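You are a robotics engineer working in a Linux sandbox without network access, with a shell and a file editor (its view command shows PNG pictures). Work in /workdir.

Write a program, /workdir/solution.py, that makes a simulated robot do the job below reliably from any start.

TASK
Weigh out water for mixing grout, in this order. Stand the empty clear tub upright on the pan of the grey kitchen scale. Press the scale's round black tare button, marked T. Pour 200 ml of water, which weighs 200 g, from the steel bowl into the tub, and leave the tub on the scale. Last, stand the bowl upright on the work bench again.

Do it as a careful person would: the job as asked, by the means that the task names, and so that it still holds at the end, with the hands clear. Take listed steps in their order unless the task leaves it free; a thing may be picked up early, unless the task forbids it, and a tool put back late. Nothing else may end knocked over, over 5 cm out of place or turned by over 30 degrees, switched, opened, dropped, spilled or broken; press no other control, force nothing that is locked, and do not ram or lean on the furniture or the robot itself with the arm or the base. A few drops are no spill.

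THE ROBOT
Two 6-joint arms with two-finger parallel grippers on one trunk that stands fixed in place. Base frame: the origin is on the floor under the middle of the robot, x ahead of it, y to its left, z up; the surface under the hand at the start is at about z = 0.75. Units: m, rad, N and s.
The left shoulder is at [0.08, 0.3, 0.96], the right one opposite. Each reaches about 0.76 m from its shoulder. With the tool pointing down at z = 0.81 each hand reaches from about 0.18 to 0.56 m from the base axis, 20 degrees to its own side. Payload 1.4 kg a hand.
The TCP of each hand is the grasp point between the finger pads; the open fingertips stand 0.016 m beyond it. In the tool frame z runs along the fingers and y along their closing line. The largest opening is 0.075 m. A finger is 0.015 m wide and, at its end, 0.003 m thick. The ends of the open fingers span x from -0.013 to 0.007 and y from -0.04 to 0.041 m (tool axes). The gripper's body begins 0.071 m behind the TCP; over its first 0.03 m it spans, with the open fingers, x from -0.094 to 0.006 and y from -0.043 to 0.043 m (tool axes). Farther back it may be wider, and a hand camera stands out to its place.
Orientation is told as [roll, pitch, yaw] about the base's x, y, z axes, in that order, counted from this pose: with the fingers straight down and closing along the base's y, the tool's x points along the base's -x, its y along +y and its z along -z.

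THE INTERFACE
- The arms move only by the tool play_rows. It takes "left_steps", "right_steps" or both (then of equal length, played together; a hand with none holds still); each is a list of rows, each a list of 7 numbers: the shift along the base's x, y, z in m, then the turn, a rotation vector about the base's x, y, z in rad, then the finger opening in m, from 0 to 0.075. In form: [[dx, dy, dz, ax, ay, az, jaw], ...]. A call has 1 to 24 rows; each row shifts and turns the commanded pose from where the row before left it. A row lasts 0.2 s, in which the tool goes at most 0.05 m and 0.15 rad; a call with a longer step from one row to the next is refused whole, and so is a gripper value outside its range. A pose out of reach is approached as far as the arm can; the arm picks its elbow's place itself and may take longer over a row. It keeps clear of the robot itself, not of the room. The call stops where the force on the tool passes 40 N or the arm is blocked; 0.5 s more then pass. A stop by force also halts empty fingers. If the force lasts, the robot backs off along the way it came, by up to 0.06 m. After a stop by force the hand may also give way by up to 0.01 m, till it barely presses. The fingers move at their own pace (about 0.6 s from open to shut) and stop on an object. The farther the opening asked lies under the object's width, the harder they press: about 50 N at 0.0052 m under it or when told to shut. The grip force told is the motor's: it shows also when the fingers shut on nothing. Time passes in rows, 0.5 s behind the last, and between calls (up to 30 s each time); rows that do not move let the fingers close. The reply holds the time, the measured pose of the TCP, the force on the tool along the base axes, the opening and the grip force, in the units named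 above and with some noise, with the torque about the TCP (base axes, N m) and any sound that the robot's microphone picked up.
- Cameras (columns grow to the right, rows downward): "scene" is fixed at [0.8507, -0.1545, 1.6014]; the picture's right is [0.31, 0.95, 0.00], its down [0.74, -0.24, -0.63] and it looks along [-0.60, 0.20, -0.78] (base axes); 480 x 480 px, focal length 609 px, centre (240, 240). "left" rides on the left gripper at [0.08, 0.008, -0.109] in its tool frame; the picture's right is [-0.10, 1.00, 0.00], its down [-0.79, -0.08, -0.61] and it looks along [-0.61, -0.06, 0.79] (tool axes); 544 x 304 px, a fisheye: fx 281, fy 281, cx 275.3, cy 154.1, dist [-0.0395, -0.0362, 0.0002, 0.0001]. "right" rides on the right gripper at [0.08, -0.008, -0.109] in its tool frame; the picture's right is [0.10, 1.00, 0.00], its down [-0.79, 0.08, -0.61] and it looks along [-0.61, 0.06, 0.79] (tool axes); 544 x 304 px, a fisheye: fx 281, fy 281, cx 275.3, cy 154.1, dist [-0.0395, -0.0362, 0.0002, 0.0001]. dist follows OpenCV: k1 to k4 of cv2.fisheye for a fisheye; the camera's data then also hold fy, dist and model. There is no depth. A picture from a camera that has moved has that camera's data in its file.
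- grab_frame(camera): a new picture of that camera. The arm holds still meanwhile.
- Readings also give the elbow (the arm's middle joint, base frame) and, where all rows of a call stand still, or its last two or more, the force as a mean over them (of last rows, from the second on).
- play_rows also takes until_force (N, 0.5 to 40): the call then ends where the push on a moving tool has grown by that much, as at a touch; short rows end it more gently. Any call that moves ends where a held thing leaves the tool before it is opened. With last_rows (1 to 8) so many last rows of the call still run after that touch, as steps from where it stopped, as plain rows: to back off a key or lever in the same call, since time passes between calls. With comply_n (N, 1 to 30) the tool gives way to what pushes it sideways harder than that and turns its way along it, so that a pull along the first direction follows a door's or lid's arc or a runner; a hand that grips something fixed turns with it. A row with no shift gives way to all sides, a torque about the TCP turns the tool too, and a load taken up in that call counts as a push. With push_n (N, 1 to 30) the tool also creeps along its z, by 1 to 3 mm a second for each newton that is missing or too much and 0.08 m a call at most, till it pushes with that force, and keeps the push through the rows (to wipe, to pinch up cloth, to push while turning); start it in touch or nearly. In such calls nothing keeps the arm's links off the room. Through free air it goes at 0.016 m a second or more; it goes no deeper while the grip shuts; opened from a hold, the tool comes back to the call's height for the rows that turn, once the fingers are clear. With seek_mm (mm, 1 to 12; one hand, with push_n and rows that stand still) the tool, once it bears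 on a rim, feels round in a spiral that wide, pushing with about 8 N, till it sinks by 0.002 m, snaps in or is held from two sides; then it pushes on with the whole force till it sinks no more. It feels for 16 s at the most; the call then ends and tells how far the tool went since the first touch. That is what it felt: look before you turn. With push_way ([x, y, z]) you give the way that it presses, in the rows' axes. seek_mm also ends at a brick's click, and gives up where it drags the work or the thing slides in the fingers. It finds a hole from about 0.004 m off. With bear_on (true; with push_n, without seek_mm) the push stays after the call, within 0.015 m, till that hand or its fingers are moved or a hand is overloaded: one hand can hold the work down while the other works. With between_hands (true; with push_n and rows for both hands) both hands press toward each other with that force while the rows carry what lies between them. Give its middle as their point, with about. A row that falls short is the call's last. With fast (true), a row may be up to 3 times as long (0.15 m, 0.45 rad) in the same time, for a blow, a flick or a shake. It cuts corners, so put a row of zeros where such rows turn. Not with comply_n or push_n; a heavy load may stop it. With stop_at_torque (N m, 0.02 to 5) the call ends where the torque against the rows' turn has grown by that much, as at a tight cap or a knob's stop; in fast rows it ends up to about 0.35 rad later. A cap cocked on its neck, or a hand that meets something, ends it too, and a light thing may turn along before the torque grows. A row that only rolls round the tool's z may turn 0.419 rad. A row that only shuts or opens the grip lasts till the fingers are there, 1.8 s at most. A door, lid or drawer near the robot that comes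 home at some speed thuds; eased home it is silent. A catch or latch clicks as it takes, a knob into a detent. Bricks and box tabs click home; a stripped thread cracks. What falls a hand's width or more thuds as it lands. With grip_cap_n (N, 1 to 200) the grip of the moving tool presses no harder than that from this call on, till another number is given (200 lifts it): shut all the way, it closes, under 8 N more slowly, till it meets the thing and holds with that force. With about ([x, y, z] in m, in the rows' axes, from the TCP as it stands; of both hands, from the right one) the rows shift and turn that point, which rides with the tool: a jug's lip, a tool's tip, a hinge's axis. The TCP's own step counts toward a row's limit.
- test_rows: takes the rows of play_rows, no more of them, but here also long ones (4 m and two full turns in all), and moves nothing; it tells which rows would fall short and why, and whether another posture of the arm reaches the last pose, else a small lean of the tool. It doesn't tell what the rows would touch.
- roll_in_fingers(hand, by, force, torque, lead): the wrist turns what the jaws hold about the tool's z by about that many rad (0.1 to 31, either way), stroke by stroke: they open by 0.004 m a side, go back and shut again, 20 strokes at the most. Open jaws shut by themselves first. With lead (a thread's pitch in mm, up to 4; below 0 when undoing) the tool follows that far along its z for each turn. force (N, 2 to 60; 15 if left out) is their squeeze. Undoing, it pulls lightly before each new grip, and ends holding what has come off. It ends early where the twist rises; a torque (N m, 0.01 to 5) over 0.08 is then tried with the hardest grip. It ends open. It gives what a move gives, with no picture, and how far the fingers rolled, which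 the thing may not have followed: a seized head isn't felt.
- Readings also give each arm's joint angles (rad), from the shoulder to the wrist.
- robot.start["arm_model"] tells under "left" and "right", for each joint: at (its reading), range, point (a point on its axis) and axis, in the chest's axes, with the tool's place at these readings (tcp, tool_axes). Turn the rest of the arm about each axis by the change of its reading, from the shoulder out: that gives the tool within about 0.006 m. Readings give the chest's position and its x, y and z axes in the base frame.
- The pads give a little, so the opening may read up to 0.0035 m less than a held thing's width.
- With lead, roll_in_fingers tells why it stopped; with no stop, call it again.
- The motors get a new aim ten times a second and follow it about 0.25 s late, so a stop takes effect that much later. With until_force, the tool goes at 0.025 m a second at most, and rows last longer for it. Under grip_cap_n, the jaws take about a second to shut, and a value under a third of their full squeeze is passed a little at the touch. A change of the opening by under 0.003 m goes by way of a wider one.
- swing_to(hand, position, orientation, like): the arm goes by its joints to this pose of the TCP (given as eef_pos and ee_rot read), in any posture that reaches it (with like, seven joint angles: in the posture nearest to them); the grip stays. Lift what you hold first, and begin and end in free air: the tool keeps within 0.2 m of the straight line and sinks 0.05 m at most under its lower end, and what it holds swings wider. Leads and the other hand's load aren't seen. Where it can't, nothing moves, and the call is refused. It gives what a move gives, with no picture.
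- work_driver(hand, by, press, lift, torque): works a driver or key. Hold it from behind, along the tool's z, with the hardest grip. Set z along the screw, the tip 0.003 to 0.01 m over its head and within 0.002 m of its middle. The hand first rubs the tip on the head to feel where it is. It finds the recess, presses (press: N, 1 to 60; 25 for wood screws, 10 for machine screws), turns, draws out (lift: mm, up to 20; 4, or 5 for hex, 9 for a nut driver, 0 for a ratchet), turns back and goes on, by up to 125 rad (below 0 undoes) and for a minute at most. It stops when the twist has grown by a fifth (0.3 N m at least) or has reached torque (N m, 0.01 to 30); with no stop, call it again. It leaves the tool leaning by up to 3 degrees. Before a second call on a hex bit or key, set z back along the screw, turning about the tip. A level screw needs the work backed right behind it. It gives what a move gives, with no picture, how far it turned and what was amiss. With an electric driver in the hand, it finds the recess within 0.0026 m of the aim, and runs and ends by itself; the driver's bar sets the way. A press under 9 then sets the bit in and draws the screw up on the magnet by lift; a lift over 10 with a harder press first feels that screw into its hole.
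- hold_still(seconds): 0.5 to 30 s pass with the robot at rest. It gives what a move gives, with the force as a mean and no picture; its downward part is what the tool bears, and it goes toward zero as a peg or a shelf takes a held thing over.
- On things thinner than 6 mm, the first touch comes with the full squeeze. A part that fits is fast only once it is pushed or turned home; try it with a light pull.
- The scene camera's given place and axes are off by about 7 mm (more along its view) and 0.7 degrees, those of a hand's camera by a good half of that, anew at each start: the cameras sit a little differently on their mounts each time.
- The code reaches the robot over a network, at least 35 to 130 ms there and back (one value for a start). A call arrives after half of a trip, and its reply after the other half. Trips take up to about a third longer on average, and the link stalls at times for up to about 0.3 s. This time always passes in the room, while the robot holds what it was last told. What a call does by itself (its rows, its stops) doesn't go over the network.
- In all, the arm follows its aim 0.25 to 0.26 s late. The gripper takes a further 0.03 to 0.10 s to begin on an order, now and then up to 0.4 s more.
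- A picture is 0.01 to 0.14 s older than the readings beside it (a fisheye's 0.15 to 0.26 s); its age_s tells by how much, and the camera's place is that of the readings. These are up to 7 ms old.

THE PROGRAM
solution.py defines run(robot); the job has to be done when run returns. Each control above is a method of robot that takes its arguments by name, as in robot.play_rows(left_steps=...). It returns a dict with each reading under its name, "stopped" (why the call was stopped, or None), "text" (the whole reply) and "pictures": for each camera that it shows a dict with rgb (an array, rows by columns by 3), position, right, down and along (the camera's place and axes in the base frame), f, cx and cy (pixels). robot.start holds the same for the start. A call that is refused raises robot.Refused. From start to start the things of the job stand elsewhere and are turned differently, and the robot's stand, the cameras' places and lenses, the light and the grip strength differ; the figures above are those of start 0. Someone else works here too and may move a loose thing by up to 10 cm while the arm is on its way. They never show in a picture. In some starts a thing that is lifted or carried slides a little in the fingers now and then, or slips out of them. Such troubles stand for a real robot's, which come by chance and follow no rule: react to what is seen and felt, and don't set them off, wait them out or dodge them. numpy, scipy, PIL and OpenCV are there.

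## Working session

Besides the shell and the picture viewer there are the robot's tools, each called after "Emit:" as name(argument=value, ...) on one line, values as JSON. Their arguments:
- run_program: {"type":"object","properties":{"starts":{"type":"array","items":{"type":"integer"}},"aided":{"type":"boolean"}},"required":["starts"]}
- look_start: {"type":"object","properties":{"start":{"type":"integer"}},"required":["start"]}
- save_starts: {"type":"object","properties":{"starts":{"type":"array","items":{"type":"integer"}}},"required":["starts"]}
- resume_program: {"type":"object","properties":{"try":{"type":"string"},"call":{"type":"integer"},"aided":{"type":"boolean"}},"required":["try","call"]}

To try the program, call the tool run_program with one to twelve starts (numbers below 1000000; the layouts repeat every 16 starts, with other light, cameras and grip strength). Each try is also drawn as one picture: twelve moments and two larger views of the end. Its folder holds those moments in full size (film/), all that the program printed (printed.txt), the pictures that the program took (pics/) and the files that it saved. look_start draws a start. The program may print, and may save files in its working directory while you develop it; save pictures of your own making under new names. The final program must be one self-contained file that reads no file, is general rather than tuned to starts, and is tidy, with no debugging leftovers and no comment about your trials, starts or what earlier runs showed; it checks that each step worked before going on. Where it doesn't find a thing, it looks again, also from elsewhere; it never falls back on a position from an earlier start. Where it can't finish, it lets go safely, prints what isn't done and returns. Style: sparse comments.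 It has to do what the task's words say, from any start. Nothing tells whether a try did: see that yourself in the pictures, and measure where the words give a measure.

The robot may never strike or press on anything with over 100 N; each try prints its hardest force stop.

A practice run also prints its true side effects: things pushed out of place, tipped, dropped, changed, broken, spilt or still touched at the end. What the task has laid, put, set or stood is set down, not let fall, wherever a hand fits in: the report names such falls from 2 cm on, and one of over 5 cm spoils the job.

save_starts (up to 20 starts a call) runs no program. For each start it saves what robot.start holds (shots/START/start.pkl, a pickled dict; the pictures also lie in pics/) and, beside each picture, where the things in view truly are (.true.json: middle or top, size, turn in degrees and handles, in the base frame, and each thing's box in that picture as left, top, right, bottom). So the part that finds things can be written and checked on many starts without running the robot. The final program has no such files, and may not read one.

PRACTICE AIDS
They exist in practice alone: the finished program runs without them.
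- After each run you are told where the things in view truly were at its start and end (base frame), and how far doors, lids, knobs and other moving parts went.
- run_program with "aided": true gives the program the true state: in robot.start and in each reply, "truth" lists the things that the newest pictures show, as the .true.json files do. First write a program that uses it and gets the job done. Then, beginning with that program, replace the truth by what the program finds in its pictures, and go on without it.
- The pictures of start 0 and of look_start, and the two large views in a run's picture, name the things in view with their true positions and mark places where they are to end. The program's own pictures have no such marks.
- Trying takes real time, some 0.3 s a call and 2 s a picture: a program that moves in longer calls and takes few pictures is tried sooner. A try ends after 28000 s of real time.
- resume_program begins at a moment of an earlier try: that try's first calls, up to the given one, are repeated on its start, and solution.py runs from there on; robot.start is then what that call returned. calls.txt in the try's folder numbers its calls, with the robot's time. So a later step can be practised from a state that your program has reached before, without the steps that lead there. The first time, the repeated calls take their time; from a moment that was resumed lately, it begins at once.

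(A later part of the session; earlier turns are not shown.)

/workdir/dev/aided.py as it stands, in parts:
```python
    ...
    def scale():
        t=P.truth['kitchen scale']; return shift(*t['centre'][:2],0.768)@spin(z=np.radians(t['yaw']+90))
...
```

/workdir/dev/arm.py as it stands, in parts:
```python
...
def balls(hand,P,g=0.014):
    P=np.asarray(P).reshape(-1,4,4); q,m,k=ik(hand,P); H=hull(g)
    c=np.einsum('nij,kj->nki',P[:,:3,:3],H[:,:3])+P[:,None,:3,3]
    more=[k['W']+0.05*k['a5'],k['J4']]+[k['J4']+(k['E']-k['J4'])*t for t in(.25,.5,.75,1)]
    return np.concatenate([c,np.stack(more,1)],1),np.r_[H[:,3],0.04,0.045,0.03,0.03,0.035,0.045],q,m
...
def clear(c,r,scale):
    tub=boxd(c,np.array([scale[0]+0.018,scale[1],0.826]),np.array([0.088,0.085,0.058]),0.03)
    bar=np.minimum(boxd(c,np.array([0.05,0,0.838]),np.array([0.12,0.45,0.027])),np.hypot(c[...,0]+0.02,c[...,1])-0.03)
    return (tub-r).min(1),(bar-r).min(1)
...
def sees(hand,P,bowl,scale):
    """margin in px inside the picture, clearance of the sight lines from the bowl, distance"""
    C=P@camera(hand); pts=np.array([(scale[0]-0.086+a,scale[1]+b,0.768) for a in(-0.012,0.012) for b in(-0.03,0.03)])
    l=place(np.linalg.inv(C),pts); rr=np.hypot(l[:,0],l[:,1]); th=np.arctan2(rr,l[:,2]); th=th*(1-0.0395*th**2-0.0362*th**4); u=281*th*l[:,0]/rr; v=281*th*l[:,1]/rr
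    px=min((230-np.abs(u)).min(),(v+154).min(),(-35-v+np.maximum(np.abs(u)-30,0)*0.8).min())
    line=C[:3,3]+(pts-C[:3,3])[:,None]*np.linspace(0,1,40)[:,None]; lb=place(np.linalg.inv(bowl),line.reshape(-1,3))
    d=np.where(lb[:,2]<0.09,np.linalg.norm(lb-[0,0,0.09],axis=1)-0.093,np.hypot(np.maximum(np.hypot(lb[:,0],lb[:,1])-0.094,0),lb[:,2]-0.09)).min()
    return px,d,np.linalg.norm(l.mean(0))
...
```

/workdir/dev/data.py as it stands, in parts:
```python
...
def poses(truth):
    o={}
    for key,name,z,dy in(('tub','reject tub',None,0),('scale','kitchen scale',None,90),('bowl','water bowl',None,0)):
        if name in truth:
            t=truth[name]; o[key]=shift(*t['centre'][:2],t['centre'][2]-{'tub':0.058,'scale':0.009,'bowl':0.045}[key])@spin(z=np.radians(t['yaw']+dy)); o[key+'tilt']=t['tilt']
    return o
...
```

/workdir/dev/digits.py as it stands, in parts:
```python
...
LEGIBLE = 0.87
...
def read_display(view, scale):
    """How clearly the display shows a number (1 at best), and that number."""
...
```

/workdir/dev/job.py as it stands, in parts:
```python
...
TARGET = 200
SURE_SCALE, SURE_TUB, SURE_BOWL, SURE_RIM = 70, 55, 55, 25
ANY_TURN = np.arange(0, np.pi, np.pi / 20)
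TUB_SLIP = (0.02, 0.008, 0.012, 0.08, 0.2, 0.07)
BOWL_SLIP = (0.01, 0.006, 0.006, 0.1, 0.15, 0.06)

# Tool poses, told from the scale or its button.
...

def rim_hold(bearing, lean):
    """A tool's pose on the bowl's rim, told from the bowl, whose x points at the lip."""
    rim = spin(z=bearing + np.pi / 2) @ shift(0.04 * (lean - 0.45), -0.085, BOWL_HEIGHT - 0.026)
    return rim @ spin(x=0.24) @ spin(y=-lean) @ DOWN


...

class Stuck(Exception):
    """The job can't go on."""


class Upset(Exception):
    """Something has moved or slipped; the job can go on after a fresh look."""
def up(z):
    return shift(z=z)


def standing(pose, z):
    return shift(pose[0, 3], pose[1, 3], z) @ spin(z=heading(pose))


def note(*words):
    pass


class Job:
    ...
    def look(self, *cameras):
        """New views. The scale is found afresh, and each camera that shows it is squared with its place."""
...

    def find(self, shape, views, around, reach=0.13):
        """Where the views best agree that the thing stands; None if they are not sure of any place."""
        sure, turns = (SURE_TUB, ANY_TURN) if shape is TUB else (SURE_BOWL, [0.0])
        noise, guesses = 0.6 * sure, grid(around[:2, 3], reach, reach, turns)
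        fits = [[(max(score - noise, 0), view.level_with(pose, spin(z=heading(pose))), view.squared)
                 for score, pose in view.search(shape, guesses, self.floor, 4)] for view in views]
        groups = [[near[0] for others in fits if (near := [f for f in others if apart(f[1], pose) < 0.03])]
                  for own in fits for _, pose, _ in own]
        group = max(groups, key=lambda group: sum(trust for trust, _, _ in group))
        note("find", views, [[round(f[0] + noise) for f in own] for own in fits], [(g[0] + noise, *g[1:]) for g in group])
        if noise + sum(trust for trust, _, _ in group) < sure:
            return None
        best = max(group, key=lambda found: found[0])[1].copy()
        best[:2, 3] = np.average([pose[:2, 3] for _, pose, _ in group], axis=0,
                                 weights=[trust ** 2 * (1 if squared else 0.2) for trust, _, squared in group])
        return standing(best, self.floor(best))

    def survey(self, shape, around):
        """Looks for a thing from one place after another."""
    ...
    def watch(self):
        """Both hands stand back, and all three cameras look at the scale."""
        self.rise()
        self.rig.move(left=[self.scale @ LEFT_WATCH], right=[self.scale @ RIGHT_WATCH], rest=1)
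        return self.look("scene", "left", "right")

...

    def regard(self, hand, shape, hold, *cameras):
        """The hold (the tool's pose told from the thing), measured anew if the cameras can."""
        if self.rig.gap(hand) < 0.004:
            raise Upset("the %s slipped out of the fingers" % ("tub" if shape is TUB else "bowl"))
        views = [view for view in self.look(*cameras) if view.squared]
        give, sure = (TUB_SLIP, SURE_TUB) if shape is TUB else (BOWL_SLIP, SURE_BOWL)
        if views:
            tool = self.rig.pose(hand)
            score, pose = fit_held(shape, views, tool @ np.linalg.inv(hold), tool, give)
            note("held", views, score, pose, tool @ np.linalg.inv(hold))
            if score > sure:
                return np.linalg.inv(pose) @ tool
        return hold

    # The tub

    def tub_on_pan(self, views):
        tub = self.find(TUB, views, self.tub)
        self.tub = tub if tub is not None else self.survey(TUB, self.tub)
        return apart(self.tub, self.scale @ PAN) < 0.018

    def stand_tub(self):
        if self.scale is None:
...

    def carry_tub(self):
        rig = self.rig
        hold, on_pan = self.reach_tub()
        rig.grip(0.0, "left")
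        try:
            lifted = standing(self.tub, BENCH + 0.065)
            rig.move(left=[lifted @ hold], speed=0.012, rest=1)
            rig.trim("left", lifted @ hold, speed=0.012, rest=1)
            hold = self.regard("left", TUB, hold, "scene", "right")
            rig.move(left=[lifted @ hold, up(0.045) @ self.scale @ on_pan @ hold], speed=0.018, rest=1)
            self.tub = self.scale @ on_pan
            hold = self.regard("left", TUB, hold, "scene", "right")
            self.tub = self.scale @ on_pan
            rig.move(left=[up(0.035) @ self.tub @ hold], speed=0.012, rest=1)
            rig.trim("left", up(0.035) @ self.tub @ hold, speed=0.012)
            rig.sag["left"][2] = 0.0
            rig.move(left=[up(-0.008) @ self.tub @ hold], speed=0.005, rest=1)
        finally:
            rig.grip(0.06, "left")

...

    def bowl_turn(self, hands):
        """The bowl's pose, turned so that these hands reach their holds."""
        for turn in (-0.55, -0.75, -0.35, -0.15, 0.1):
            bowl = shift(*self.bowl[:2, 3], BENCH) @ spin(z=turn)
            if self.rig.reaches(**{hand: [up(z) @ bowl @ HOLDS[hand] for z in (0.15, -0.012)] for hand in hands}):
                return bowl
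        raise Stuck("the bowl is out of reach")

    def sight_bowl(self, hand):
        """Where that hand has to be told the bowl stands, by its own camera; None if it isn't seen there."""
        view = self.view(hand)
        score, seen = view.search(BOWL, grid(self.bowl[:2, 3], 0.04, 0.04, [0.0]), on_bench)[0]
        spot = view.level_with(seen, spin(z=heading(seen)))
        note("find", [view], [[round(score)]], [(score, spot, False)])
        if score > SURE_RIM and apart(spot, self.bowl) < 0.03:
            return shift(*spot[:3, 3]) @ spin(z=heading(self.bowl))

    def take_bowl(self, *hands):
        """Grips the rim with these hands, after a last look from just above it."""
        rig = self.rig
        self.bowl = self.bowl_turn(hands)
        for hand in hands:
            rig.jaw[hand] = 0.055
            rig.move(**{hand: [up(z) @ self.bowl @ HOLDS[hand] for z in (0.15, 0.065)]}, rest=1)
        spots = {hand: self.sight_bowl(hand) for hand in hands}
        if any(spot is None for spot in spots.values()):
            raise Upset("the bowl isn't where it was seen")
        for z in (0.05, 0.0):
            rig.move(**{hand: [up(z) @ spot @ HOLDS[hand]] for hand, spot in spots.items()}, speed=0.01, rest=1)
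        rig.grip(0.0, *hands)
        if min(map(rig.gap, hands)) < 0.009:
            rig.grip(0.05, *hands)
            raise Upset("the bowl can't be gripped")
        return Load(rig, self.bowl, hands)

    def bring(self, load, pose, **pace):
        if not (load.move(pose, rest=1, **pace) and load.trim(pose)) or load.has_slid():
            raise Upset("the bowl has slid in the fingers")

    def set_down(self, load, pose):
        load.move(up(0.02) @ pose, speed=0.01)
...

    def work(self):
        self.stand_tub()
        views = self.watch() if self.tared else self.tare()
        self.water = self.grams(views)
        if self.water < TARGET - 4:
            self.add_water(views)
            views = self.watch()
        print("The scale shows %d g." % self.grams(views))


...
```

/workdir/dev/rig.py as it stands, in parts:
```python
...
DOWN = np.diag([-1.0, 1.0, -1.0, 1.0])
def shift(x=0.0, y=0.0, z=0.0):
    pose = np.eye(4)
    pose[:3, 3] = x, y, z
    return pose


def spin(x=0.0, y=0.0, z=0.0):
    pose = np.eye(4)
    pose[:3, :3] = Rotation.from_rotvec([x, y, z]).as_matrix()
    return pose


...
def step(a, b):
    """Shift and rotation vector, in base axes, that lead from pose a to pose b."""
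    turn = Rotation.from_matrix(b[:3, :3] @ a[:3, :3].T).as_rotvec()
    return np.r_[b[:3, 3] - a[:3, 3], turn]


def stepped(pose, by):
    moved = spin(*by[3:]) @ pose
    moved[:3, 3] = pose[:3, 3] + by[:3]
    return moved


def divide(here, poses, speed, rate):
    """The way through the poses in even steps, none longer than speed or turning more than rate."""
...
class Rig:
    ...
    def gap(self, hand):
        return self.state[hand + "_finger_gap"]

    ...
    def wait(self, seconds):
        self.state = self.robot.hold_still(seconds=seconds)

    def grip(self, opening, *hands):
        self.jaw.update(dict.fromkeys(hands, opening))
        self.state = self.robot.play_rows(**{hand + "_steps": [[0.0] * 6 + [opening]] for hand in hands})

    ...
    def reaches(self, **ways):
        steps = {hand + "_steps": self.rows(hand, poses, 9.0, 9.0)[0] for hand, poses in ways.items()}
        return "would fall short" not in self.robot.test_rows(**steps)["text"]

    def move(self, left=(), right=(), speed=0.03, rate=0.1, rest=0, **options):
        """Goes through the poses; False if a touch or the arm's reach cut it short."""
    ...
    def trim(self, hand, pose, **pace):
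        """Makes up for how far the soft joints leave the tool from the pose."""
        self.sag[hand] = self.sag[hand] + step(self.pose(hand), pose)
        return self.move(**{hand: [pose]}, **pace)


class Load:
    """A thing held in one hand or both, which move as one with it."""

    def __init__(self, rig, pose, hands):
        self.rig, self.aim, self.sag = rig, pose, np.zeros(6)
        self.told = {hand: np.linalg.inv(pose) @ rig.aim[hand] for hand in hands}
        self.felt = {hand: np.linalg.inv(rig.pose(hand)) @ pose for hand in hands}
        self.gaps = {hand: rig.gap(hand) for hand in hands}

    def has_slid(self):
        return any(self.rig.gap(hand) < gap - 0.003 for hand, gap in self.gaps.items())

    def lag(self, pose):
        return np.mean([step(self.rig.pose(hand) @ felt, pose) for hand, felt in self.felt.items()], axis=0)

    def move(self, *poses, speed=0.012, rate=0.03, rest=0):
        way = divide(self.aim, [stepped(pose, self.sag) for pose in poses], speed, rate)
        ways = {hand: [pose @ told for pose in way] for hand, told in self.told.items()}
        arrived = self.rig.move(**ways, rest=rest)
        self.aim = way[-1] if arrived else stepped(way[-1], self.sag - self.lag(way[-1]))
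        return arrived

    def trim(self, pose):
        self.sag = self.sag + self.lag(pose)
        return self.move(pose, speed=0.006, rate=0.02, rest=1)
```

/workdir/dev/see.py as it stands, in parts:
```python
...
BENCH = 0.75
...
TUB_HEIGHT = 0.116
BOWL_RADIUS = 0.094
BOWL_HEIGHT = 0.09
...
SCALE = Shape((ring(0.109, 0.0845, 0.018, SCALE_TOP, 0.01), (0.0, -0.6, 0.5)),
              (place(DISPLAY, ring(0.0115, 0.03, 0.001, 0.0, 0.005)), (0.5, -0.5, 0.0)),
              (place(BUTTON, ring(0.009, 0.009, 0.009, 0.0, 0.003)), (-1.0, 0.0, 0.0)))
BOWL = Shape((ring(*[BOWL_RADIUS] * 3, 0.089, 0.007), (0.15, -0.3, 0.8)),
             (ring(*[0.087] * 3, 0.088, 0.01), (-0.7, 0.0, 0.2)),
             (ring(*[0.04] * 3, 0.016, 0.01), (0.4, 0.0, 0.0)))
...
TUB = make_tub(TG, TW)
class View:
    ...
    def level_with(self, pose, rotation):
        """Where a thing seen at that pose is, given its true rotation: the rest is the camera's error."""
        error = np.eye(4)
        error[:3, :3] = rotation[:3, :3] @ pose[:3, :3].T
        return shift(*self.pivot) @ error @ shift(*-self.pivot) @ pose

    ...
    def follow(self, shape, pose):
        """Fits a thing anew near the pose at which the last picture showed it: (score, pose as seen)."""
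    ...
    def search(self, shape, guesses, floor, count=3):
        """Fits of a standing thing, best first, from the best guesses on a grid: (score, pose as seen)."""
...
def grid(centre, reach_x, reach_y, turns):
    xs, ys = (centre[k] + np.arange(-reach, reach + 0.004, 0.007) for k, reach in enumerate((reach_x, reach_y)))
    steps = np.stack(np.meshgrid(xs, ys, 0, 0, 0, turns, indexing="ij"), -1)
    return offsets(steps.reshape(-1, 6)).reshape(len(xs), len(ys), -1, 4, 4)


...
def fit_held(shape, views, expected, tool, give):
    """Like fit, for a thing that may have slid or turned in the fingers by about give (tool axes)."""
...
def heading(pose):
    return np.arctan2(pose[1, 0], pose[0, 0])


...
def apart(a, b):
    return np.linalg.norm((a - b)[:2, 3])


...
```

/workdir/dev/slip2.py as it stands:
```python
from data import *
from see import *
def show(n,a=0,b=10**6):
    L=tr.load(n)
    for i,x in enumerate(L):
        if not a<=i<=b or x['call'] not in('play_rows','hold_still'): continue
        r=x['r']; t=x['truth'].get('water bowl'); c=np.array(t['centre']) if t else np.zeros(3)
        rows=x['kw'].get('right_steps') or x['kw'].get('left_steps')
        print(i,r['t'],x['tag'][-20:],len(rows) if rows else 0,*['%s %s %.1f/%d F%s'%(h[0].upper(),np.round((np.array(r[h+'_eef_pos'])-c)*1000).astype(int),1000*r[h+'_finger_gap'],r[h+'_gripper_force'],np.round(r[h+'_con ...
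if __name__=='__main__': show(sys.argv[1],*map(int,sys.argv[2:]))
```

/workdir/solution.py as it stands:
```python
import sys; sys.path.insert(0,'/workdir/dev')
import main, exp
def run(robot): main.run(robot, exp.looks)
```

```bash
cd /workdir/dev; python3 - <<'E'
s=open('job.py').read()
a=s.index('def rim_hold'); b=s.index('class Stuck')
s=s[:a]+'''def by_rim(bearing, lean, ahead, above):
    """A tool's pose at the bowl's rim, told from the bowl, whose x points at the lip."""
    rim = spin(z=bearing + np.pi / 2) @ shift(ahead, -0.086, BOWL_HEIGHT + above)
    return rim @ spin(x=0.2) @ spin(y=-lean) @ DOWN


HOLDS = {"left": by_rim(-2.72, 0.92, 0.012, -0.037), "right": by_rim(-1.05, 0.58, 0.0, -0.035)}
LOOKS = {"left": by_rim(-2.72, 0.62, -0.05, 0.06), "right": by_rim(-1.05, 0.25, -0.025, 0.05)}


'''+s[b:]
s=s.replace("BOWL_SLIP = (0.01, 0.006, 0.006, 0.1, 0.15, 0.06)\n","")
s=s.replace("SURE_RIM = 70, 55, 55, 25","SURE_RIM = 70, 55, 55, 40")
a=s.index('    def regard'); b=s.index('    # The tub')
s=s[:a]+s[b:]
s=s.replace('''    def carry_tub(self):''','''    def regard(self, hold):
        """The hold on the tub (the tool's pose told from it), measured anew if the cameras can."""
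        if self.rig.gap("left") < 0.004:
            raise Upset("the tub slipped out of the fingers")
        views = [view for view in self.look("scene", "right") if view.squared]
        if views:
            tool = self.rig.pose("left")
            score, pose = fit_held(TUB, views, tool @ np.linalg.inv(hold), tool, TUB_SLIP)
            note("held", views, score, pose, tool @ np.linalg.inv(hold))
            if score > SURE_TUB:
                return np.linalg.inv(pose) @ tool
        return hold

    def carry_tub(self):''')
s=s.replace('self.regard("left", TUB, hold, "scene", "right")','self.regard(hold)')
s=s.replace('''            rig.move(left=[up(-0.008) @ self.tub @ hold], speed=0.005, rest=1)''','''            # The arm stretches a little as the pan takes the weight.
            rig.move(left=[shift(-0.01, 0.009, -0.008) @ self.tub @ hold], speed=0.005, rest=1)''')
a=s.index('    def bowl_turn'); b=s.index('    def work(self)')
s=s[:a]+'''    def bowl_turn(self, hands):
        """The bowl's pose, turned so that these hands reach their holds."""
        for turn in (-0.55, -0.75, -0.35, -0.15, 0.1):
            bowl = shift(*self.bowl[:2, 3], BENCH) @ spin(z=turn)
            if self.rig.reaches(**{hand: [up(z) @ bowl @ HOLDS[hand] for z in (0.08, -0.01)] for hand in hands}):
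                return bowl
        raise Stuck("the bowl is out of reach")

    def sight_bowl(self, hand):
        """Where that hand has to be told the bowl stands, by its own camera; None if it isn't seen there."""
        view = self.view(hand)
        score, seen = view.search(BOWL, grid(self.bowl[:2, 3], 0.04, 0.04, [0.0]), on_bench)[0]
        spot = view.level_with(seen, spin(z=heading(seen)))
        note("find", [view], [[round(score)]], [(score, spot, False)])
        if score > (SURE_BOWL if hand == "right" else SURE_RIM) and apart(spot, self.bowl) < 0.028:
            return shift(*spot[:3, 3]) @ spin(z=heading(self.bowl))

    def take_bowl(self, *hands):
        """Grips the rim with these hands, one after the other, after a last look from just above it."""
        rig = self.rig
        self.bowl = self.bowl_turn(hands)
        rig.jaw.update(dict.fromkeys(hands, 0.06))
        rig.move(**{hand: [up(z) @ self.bowl @ LOOKS[hand] for z in (0.05, 0.0)] for hand in hands}, rest=1)
        spots = {hand: self.sight_bowl(hand) for hand in hands}
        if spots["right"] is None:
            raise Upset("the bowl isn't where it was seen")
        holds = {hand: (self.bowl if spot is None else spot) @ HOLDS[hand] for hand, spot in spots.items()}
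        rig.move(**{hand: [up(0.07) @ hold] for hand, hold in holds.items()}, speed=0.02)
        rig.move(**{hand: [hold] for hand, hold in holds.items()}, speed=0.01, rest=1)
        for hand in hands:
            rig.grip(0.0, hand)
        load = Load(rig, self.bowl, hands)
        if not load.firm():
            rig.grip(0.05, *hands)
            raise Upset("the bowl can't be gripped")
        return load

    def bring(self, load, *poses, speed=0.012):
        if not (load.move(*poses, speed=speed, rest=1) and load.trim(poses[-1]) and load.firm()):
            raise Upset("the bowl doesn't follow the hands")

    def set_down(self, load, pose):
        if load.held():
            load.move(up(0.018) @ pose, speed=0.012)
            load.sag = np.zeros(6)
            load.move(pose, speed=0.004, rate=0.02, rest=1)
        self.rig.grip(0.05, *load.told)
        self.bowl = pose

    def locate_bowl(self, views):
        bowl = self.find(BOWL, views, self.bowl, 0.22)
        self.bowl = bowl if bowl is not None else self.survey(BOWL, self.bowl)

    def draw_bowl_near(self, views):
        """Moves the bowl, just over the bench, to where both hands reach it."""
        spot = shift(max(0.378, self.scale[0, 3] - 0.105), self.scale[1, 3] - 0.235, BENCH)
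        self.locate_bowl(views)
        for _ in range(3):
            if apart(self.bowl, spot) < 0.025:
                return
            load = self.take_bowl("right")
            end = self.bowl
            try:
                self.bring(load, up(0.02) @ end, speed=0.006)
                end = spot @ spin(z=heading(end))
                load.move(up(0.02) @ end, speed=0.008)
            finally:
                self.set_down(load, end)
            self.locate_bowl(self.watch())
        raise Upset("the bowl can't be drawn near")

    def pouring(self, tilt):
        """The bowl's pose with its lip over the tub; the lip comes down as the bowl tilts."""
        turn = np.interp(self.tub[0, 3], (0.44, 0.54), (-0.38, -0.22))
        height = TUB_HEIGHT + max(0.043, 0.122 - 0.115 * tilt)
        lip = shift(*self.tub[:3, 3]) @ spin(z=turn) @ shift(-0.025, 0.004, height)
        return lip @ spin(y=tilt) @ shift(-BOWL_RADIUS, 0, -BOWL_HEIGHT)

    def add_water(self, views):
        """Two hands carry the full bowl, so that one still has it if the other's grip gives."""
        self.draw_bowl_near(views)
        load, home = self.take_bowl("right", "left"), self.bowl
        back = [up(0.04) @ home]
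        try:
            self.bring(load, back[0], speed=0.006)
            back.append(shift(-0.04, 0.02, 0.17) @ home)
            self.bring(load, back[-1])
            tub = self.find(TUB, [self.view("scene")], self.tub, 0.11, sure=75)
            if tub is not None and apart(tub, self.tub) > 0.035:
                raise Upset("the tub has been moved")
            back.append(up(0.01) @ self.pouring(0.0))
            self.bring(load, back[-1], speed=0.014)
            self.pour(load)
        finally:
            for pose in back[::-1]:
                if load.held() and not load.move(pose, speed=0.015):
                    load.move(pose)
            self.set_down(load, home)

    def pour(self, load):
        """Tilts the bowl by the display. The last grams follow a pause, as only a reading at rest is true."""
        rig = self.rig
        tilt, seen, level_sag = 0.0, None, load.sag

        def tip(to, pace=0.035):
            nonlocal tilt
            way = np.linspace(tilt, to, max(int(np.ceil(abs(to - tilt) / pace)), 1) + 1)[1:]
            load.move(*map(self.pouring, way), speed=0.02, rate=0.1)
            tilt = to

        def read():
            nonlocal seen
            if not load.firm():
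                raise Upset("the bowl has slid in the fingers")
            view = self.view("right")
            if seen is None:
                score, seen = view.search(SCALE, grid(self.scale[:2, 3], 0.04, 0.04, [heading(self.scale)]), on_bench, 2)[0]
            else:
                score, seen = view.follow(SCALE, seen)
            likeness, grams = read_display(view, seen)
            note("weigh", view, likeness, grams, tilt, score, seen)
            if likeness > LEGIBLE:
                return grams
            seen = None

        def weigh(nudge=0.0):
            for _ in range(4):
                if (grams := read()) is not None:
                    return grams
                if nudge:
                    tip(tilt + nudge)
            raise Upset("the display can't be read")

        def trickle(goal, first_step, fastest):
            past = [(rig.state["t"] - 1.0, self.water)] * 2
            while tilt < 1.2:
                grams, now = weigh(), rig.state["t"]
                flow = max(grams - past[-2][1], 0) / (now - past[-2][0])
                past.append((now, grams))
                if grams + 0.9 * flow >= goal:
                    return
                wanted = np.clip((goal - grams) / 3, 2.5 if goal == TARGET else 7.0, fastest)
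                more = np.clip(0.0008 * wanted + 0.001 * (wanted - flow), -0.03, 0.018)
                tip(tilt + (first_step if grams < self.water + 2 else more))
            raise Stuck("the bowl holds too little water")

        try:
            tip(0.54)
            load.trim(self.pouring(tilt))
            # The display comes into the camera's view as the bowl tilts.
            if weigh(nudge=0.025) < self.water - 3:
                raise Upset("the scale's reading has fallen")
            for _ in range(6):
                if self.water < TARGET - 40:
                    trickle(TARGET - 4, 0.03, 16.0)
                else:
                    trickle(TARGET, 0.008, 6.0)
                last = tilt
                tip(last - 0.12, 0.06)
                rig.wait(2.0)
                self.water = weigh(nudge=0.015)
                if self.water >= TARGET - 2:
                    break
                tip(last - 0.015)
        finally:
            tip(0.4, 0.06)
            load.sag = level_sag
            tip(0.0, 0.05)

'''+s[b:]
s=s.replace('''    def find(self, shape, views, around, reach=0.13):''','''    def find(self, shape, views, around, reach=0.13, sure=SURE_THING):''')
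s=s.replace('''        sure, turns = (SURE_TUB, ANY_TURN) if shape is TUB else (SURE_BOWL, [0.0])
        noise, guesses = 0.6 * sure, grid(around[:2, 3], reach, reach, turns)''','''        noise, guesses = 0.6 * sure, grid(around[:2, 3], reach, reach, ANY_TURN if shape is TUB else [0.0])''')
s=s.replace("SURE_SCALE, SURE_TUB, SURE_BOWL, SURE_RIM = 70, 55, 55, 40","SURE_SCALE, SURE_THING, SURE_RIM = 70, 55, 45").replace("SURE_TUB","SURE_THING").replace("SURE_BOWL","SURE_THING")
open('job.py','w').write(s)
s=open('rig.py').read()
s=s.replace('''        self.gaps = {hand: rig.gap(hand) for hand in hands}

    def has_slid(self):
        return any(self.rig.gap(hand) < gap - 0.003 for hand, gap in self.gaps.items())
''','''
    def held(self):
        return max(map(self.rig.gap, self.told)) > 0.004

    def firm(self):
        """Fingers that have only the very lip close further than those on the wall."""
        return min(map(self.rig.gap, self.told)) > 0.0095
''')
open('rig.py','w').write(s)
E
cd ..; sed -i 's/exp.looks/exp.water/' solution.py; cd dev; python3 -c "import job"; cat > t31.py <<'E'
from arm import *
import job, see
SC=[(0.42,-0.02),(0.42,-0.07),(0.47,-0.02),(0.47,-0.07),(0.52,-0.02),(0.52,-0.07)]
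J=job.Job.__new__(job.Job)
T=(0,0.3,0.5,0.6,0.7,0.76,0.82)
HR=up=shift(z=0.007)@job.HOLDS['right']; HL=shift(z=0.007)@job.HOLDS['left']
for s in SC:
    J.tub=shift(s[0]+0.016,s[1],0.768)
    B=np.array([J.pouring(t) for t in T])
    cl,r,ql,ml=balls('left',B@HL); cr,r,qr,mr=balls('right',B@HR)
    vis=np.array([sees('right',b@HR,b,s) for b in B[2:]])
    print(s,'jl',np.round(ml,2),' jr',np.round(mr,2),'px',np.round(vis[:,0]),'los',np.round(vis[:,1]*1000),'tub %.3f'%min(clear(cl,r,s)[0].min(),clear(cr,r,s)[0].min()))
    home=shift(max(0.378,s[0]-0.105)+0.015,s[1]-0.25,0.75)@spin(z=-0.55)
    W=np.array(divide(home,[shift(z=0.04)@home,shift(-0.04,0.02,0.17)@home,shift(z=0.01)@J.pouring(0)],0.03,0.1))
    cl,r,ql,ml=balls('left',W@HL); cr,r,qr,mr=balls('right',W@HR); print('    way: jl %.2f jr %.2f'%(ml.min(),mr.min()),np.round([min(x) for x in clear(cl,r,s)+clear(cr,r,s)],3))
E
python3 t31.py
```

```text
(0.42, -0.02) jl [0.69 0.92 0.67 0.54 0.4  0.28 0.16]  jr [0.9  0.78 0.71 0.67 0.62 0.56 0.5 ] px [16. 30. 45. 46. 39.] los [24. 22. 20. 20. 20.] tub 0.035
    way: jl 0.73 jr 0.68 [0.034 0.089 0.085 0.075]
(0.42, -0.07) jl [0.81 0.99 0.74 0.6  0.45 0.33 0.2 ]  jr [0.91 0.77 0.68 0.62 0.56 0.5  0.44] px [16. 30. 45. 46. 39.] los [24. 22. 20. 20. 20.] tub 0.035
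    way: jl 0.62 jr 0.74 [0.034 0.089 0.085 0.075]
(0.47, -0.02) jl [0.82 0.94 0.67 0.52 0.36 0.24 0.1 ]  jr [0.91 0.72 0.59 0.52 0.44 0.37 0.29] px [17. 32. 46. 45. 38.] los [22. 19. 18. 18. 18.] tub 0.035
    way: jl 0.85 jr 0.68 [0.074 0.089 0.085 0.075]
(0.47, -0.07) jl [0.94 0.99 0.71 0.56 0.39 0.25 0.09]  jr [0.92 0.71 0.57 0.49 0.4  0.33 0.25] px [17. 32. 46. 45. 38.] los [22. 19. 18. 18. 18.] tub 0.035
    way: jl 0.62 jr 0.74 [0.074 0.089 0.085 0.075]
(0.52, -0.02) jl [ 0.96  0.95  0.65  0.49  0.31  0.16 -0.05]  jr [ 0.88  0.61  0.41  0.3   0.17  0.05 -0.09] px [15. 31. 47. 43. 36.] los [19. 17. 15. 15. 15.] tub 0.035
    way: jl 0.90 jr 0.82 [0.085 0.124 0.085 0.111]
(0.52, -0.07) jl [ 1.1   0.97  0.67  0.5   0.3   0.09 -0.24]  jr [ 0.89  0.6   0.4   0.29  0.16  0.05 -0.07] px [15. 31. 47. 43. 36.] los [19. 17. 15. 15. 15.] tub 0.035
    way: jl 0.39 jr 0.78 [0.085 0.124 0.085 0.111]
```

Emit:
resume_program(try="013_start24", call=39, aided=true)

```text
start 24: the program ran to its end; ended at 144 s after 24 calls; force stops 0; side effects: none; picture: runs/020_start24/film.png
truly, at the start (base frame, m): reject tub middle [0.309, 0.18, 0.808], turned 90.0 degrees; kitchen scale pan top [0.438, -0.02, 0.768], turned -90.0 degrees; kitchen scale tare button middle [0.334, -0.075, 0.769], slid to -0.0 (shut 0.0, open 0.002); water bowl middle [0.367, -0.269, 0.795], turned -28.0 degrees; work bench top [0.598, 0.187, 0.75], turned -90.0 degrees; sponge middle [0.565, -0.375, 0.766]; mosaic sample board middle [0.595, -0.205, 0.756], turned -90.0 degrees; marble chip middle [0.515, -0.1, 0.752], turned 120.0 degrees; red cover mould middle [0.668, 0.285, 0.754], turned -90.0 degrees; kitchen scale middle [0.42, -0.02, 0.759], turned -90.0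 degrees; marble chip middle [0.725, -0.235, 0.752], turned -20.0 degrees; marble tile middle [0.637, 0.539, 0.756], turned 97.0 degrees; marble tile middle [0.631, 0.59, 0.756], turned 7.0 degrees; marble tile middle [0.688, 0.545, 0.756], turned 97.0 degrees; marble tile middle [0.625, 0.641, 0.756], turned -83.0 degrees; marble tile middle [0.681, 0.596, 0.756], turned 97.0 degrees
truly, at the end (base frame, m): reject tub middle [0.445, -0.032, 0.826], turned 91.0 degrees; kitchen scale pan top [0.438, -0.02, 0.768], turned -90.0 degrees; kitchen scale tare button middle [0.334, -0.075, 0.769], slid to -0.0 (shut 0.0, open 0.002); water bowl middle [0.372, -0.287, 0.795], turned -47.0 degrees; work bench top [0.598, 0.187, 0.75], turned -90.0 degrees; kitchen scale middle [0.42, -0.02, 0.759], turned -90.0 degrees; sponge middle [0.565, -0.375, 0.766]; mosaic sample board middle [0.595, -0.205, 0.756], turned -90.0 degrees; red cover mould middle [0.668, 0.285, 0.754], turned -90.0 degrees
truly, parts that move: kitchen scale tare button slides from 0 (shut) to 2 (open) mm: -0 at the start, -0 to -0 on the way, -0 at the end
the bowl doesn't follow the hands
0
```

```bash
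cd /workdir/dev; python3 rep.py 20 | cut -c1-400; python3 slip2.py 20 | cut -c1-200
```

```text
== 020_start24
7 103.1 look | scale s 112 l 121 r 122 | tub ['scene1', 'left2', 'right3'] [[103, 55], [81, 59], [89, 69]] 102(-2 0 -3 1°) 80(1 -2 -5 0°) 88(2 4 -3 0°) at [ 0.445 -0.032] 0
8 103.1 look | scale | bowl ['scene1', 'left2', 'right3'] [[108, 39], [83, 48], [84, 38]] 107(2 5 2) 82(3 -5 -2) 84(3 2 -4) at [ 0.367 -0.269] 0
12 116.5 take_bowl.sight_bowl | scale | bowl ['right11'] [[86]] 85(1 11 -1) at [ 0.367 -0.269] 0
14 116.5 take_bowl.sight_bowl | scale | bowl ['left13'] [[65]] 65(-4 4 -4) at [ 0.367 -0.269] 0
  ! 21 128.6 add_water ['stopped in row 1 (right hand): the held thing left the tool; the commanded pose is now the measured one']
35 143.2 watch | scale s 112 l 120 r 124 | grams [(0.91, 0), (0.95, 0), (0.95, 0)]
{'restpic': 13, 'rest': 225} end 143.2 calls 25 pictures 8
10 116.5 add_water.take_bowl 22 L [-76  64 113] 60.5/0 F[2 0 2] R [-23 -84 104] 59.8/0 F[1 0 1] [ 0.367 -0.269  0.795] 0
15 118.9 add_water.take_bowl 4 L [-88   6  84] 60.5/0 F[0 0 3] R [ -1 -75  83] 59.8/0 F[ 6 -4  1] [ 0.367 -0.269  0.795] 0
16 121.3 add_water.take_bowl 9 L [-88   5  13] 60.5/0 F[1 0 1] R [  1 -76  18] 59.8/0 F[ 2 -2  2] [ 0.367 -0.269  0.795] 0
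17 122.5 add_water.take_bowl 1 L [-94  -4  13] 60.5/0 F[1 0 1] R [ -6 -84  18] 15.0/54 F[0 0 2] [ 0.373 -0.26   0.795] 0
18 123.7 add_water.take_bowl 1 L [-87   0  14] 17.7/55 F[0 4 2] R [-10 -83  17] 15.1/54 F[ 0 -1  2] [ 0.376 -0.263  0.795] 0
19 126.0 add_water.bring 8 L [-86   5  20] 17.4/55 F[-2  1 -2] R [-11 -81  20] 15.0/55 F[-3  2 -8] [ 0.363 -0.268  0.813] 3
20 127.8 add_water.bring 6 L [-85   5  21] 17.1/55 F[-1  1 -5] R [ 20 -98  68] 0.0/42 F[2 0 0] [ 0.358 -0.246  0.798] 6
21 128.6 add_water 1 L [-86   8  18] 16.9/55 F[ 0  0 -1] R [ 20 -98  68] 0.0/42 F[-1  0  0] [ 0.357 -0.246  0.798] 6 stopped in row 1 (right hand): the held thing left the tool;
22 130.0 add_water 4 L [-86   8  19] 16.9/54 F[-3  5 -3] R [ 15 -90  62] 0.0/42 F[-2  0 -2] [ 0.36  -0.251  0.798] 6
23 131.0 add_water.set_down 2 L [-87   8  17] 16.9/54 F[ 0 -2  0] R [ 15 -81  50] 0.0/42 F[ 0 -1  3] [ 0.365 -0.261  0.796] 3
24 134.0 add_water.set_down 12 L [-87  10  14] 16.9/54 F[-1  3  6] R [ 12 -68  23] 0.0/42 F[-1  2  8] [ 0.367 -0.27   0.795] 1
25 135.4 add_water.set_down 1 L [-88  14  14] 49.5/0 F[-2  4  3] R [  1 -50   8] 49.8/0 F[1 1 3] [ 0.369 -0.285  0.801] 15
26 137.6 watch.rise 8 L [-92  20 145] 49.5/0 F[-1  3 -2] R [ -5 -55 150] 50.1/0 F[ 1  0 -4] [ 0.372 -0.287  0.795] 0
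27 140.4 watch.rise 11 L [-81 280 184] 0.3/41 F[ 3 -4  2] R [ -5 -55 150] 50.1/0 F[ 0  0 -2] [ 0.372 -0.287  0.795] 0
28 143.2 watch 11 L [-46 476 178] 0.3/40 F[-2  0 -1] R [-83  57 233] 0.0/41 F[-2 -2 -3] [ 0.372 -0.287  0.795] 0
```

```bash
cd /workdir/dev; python3 - <<'E'
s=open('rig.py').read()
a=s.index('class Load')
s=s[:a]+'''class Load:
    """A thing held in one hand or both, which move as one with it."""

    def __init__(self, rig, pose, hands):
        self.rig, self.aim, self.sag = rig, pose, np.zeros(6)
        self.told = {hand: np.linalg.inv(pose) @ rig.aim[hand] for hand in hands}
        self.felt = {hand: np.linalg.inv(rig.pose(hand)) @ pose for hand in hands}

    def firm(self):
        """Fingers that have only the very lip shut further than those on the wall."""
        return len(self.felt) == len(self.told) and min(map(self.rig.gap, self.told)) > 0.0095

    def pose(self):
        steps = [step(self.aim, self.rig.pose(hand) @ felt) for hand, felt in self.felt.items()]
        return stepped(self.aim, np.mean(steps or [np.zeros(6)], axis=0))

    def move(self, *poses, speed=0.012, rate=0.03, rest=0):
        """False if it was cut short. A hand that has lost the thing goes along above it from then on."""
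        if not self.felt:
            return False
        way = divide(self.aim, [stepped(pose, self.sag) for pose in poses], speed, rate)
        arrived = self.rig.move(**{hand: [pose @ told for pose in way] for hand, told in self.told.items()}, rest=rest)
        lost = [hand for hand in self.felt if self.rig.gap(hand) < 0.004]
        for hand in lost:
            del self.felt[hand]
            self.rig.jaw[hand] = 0.03
            self.told[hand] = shift(z=0.04) @ self.told[hand]
            self.sag[2] += 0.03
        self.aim = way[-1] if arrived else stepped(self.pose(), self.sag)
        return arrived and not lost

    def bring(self, pose, speed=0.012):
        """Moves the thing there and makes up for how far it is left behind."""
        if not self.move(pose, speed=speed, rest=1):
            return False
        self.sag += step(self.pose(), pose)
        return self.move(pose, speed=0.008, rate=0.02)
'''
open('rig.py','w').write(s)
s=open('job.py').read()
a=s.index('    def bring(self'); b=s.index('    def locate_bowl')
s=s[:a]+'''    def carry(self, load, pose, speed):
        if not (load.bring(pose, speed) and load.firm()):
            raise Upset("the bowl has slid in the fingers")

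    def set_down(self, load, spot, *way):
        for pose in (*way, up(0.02) @ spot):
            if not load.bring(pose):
                load.bring(pose)
        load.sag = np.zeros(6)
        if not load.move(spot, speed=0.005, rate=0.02, rest=1):
            load.sag = np.zeros(6)
            load.move(spot, speed=0.005, rate=0.02, rest=1)
        self.rig.grip(0.05, *load.told)
        self.bowl = spot

'''+s[b:]
s=s.replace("self.bring(load, up(0.02) @ end, speed=0.006)","self.carry(load, up(0.02) @ end, 0.006)")
s=s.replace('''                end = spot @ spin(z=heading(end))
                load.move(up(0.02) @ end, speed=0.008)
''','''                end = spot @ spin(z=heading(end))
''')
a=s.index('        back = [up(0.04) @ home]'); b=s.index('    def pour(self')
s=s[:a]+'''        high = shift(-0.04, 0.02, 0.175) @ home
        try:
            self.carry(load, up(0.04) @ home, 0.006)
            self.carry(load, high, 0.012)
            tub = self.find(TUB, [self.view("scene")], self.tub, 0.11, sure=75)
            if tub is not None and apart(tub, self.tub) > 0.035:
                raise Upset("the tub has been moved")
            self.carry(load, up(0.01) @ self.pouring(0.0), 0.014)
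            self.pour(load)
        finally:
            here = load.pose()
            way = [standing(here, high[2, 3]), high] if here[1, 3] > high[1, 3] + 0.03 else []
            self.set_down(load, home, *way)

'''+s[b:]
s=s.replace("tilt, seen, level_sag = 0.0, None, load.sag","tilt, seen = 0.0, None")
s=s.replace('''            tip(0.4, 0.06)
            load.sag = level_sag
            tip(0.0, 0.05)
''','''            load.sag[2] += 0.01
            tip(0.4, 0.06)
            tip(0.0, 0.05)
''')
s=s.replace('''            load.trim(self.pouring(tilt))
''','''            self.carry(load, self.pouring(tilt), 0.008)
''')
open('job.py','w').write(s)
E
sed -n '/def draw_bowl_near/,/def pouring/p' job.py
```

```text
    def draw_bowl_near(self, views):
        """Moves the bowl, just over the bench, to where both hands reach it."""
        spot = shift(max(0.378, self.scale[0, 3] - 0.105), self.scale[1, 3] - 0.235, BENCH)
        self.locate_bowl(views)
        for _ in range(3):
            if apart(self.bowl, spot) < 0.025:
                return
            load = self.take_bowl("right")
            end = self.bowl
            try:
                self.carry(load, up(0.02) @ end, 0.006)
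                end = spot @ spin(z=heading(end))
            finally:
                self.set_down(load, end)
            self.locate_bowl(self.watch())
        raise Upset("the bowl can't be drawn near")

    def pouring(self, tilt):
```

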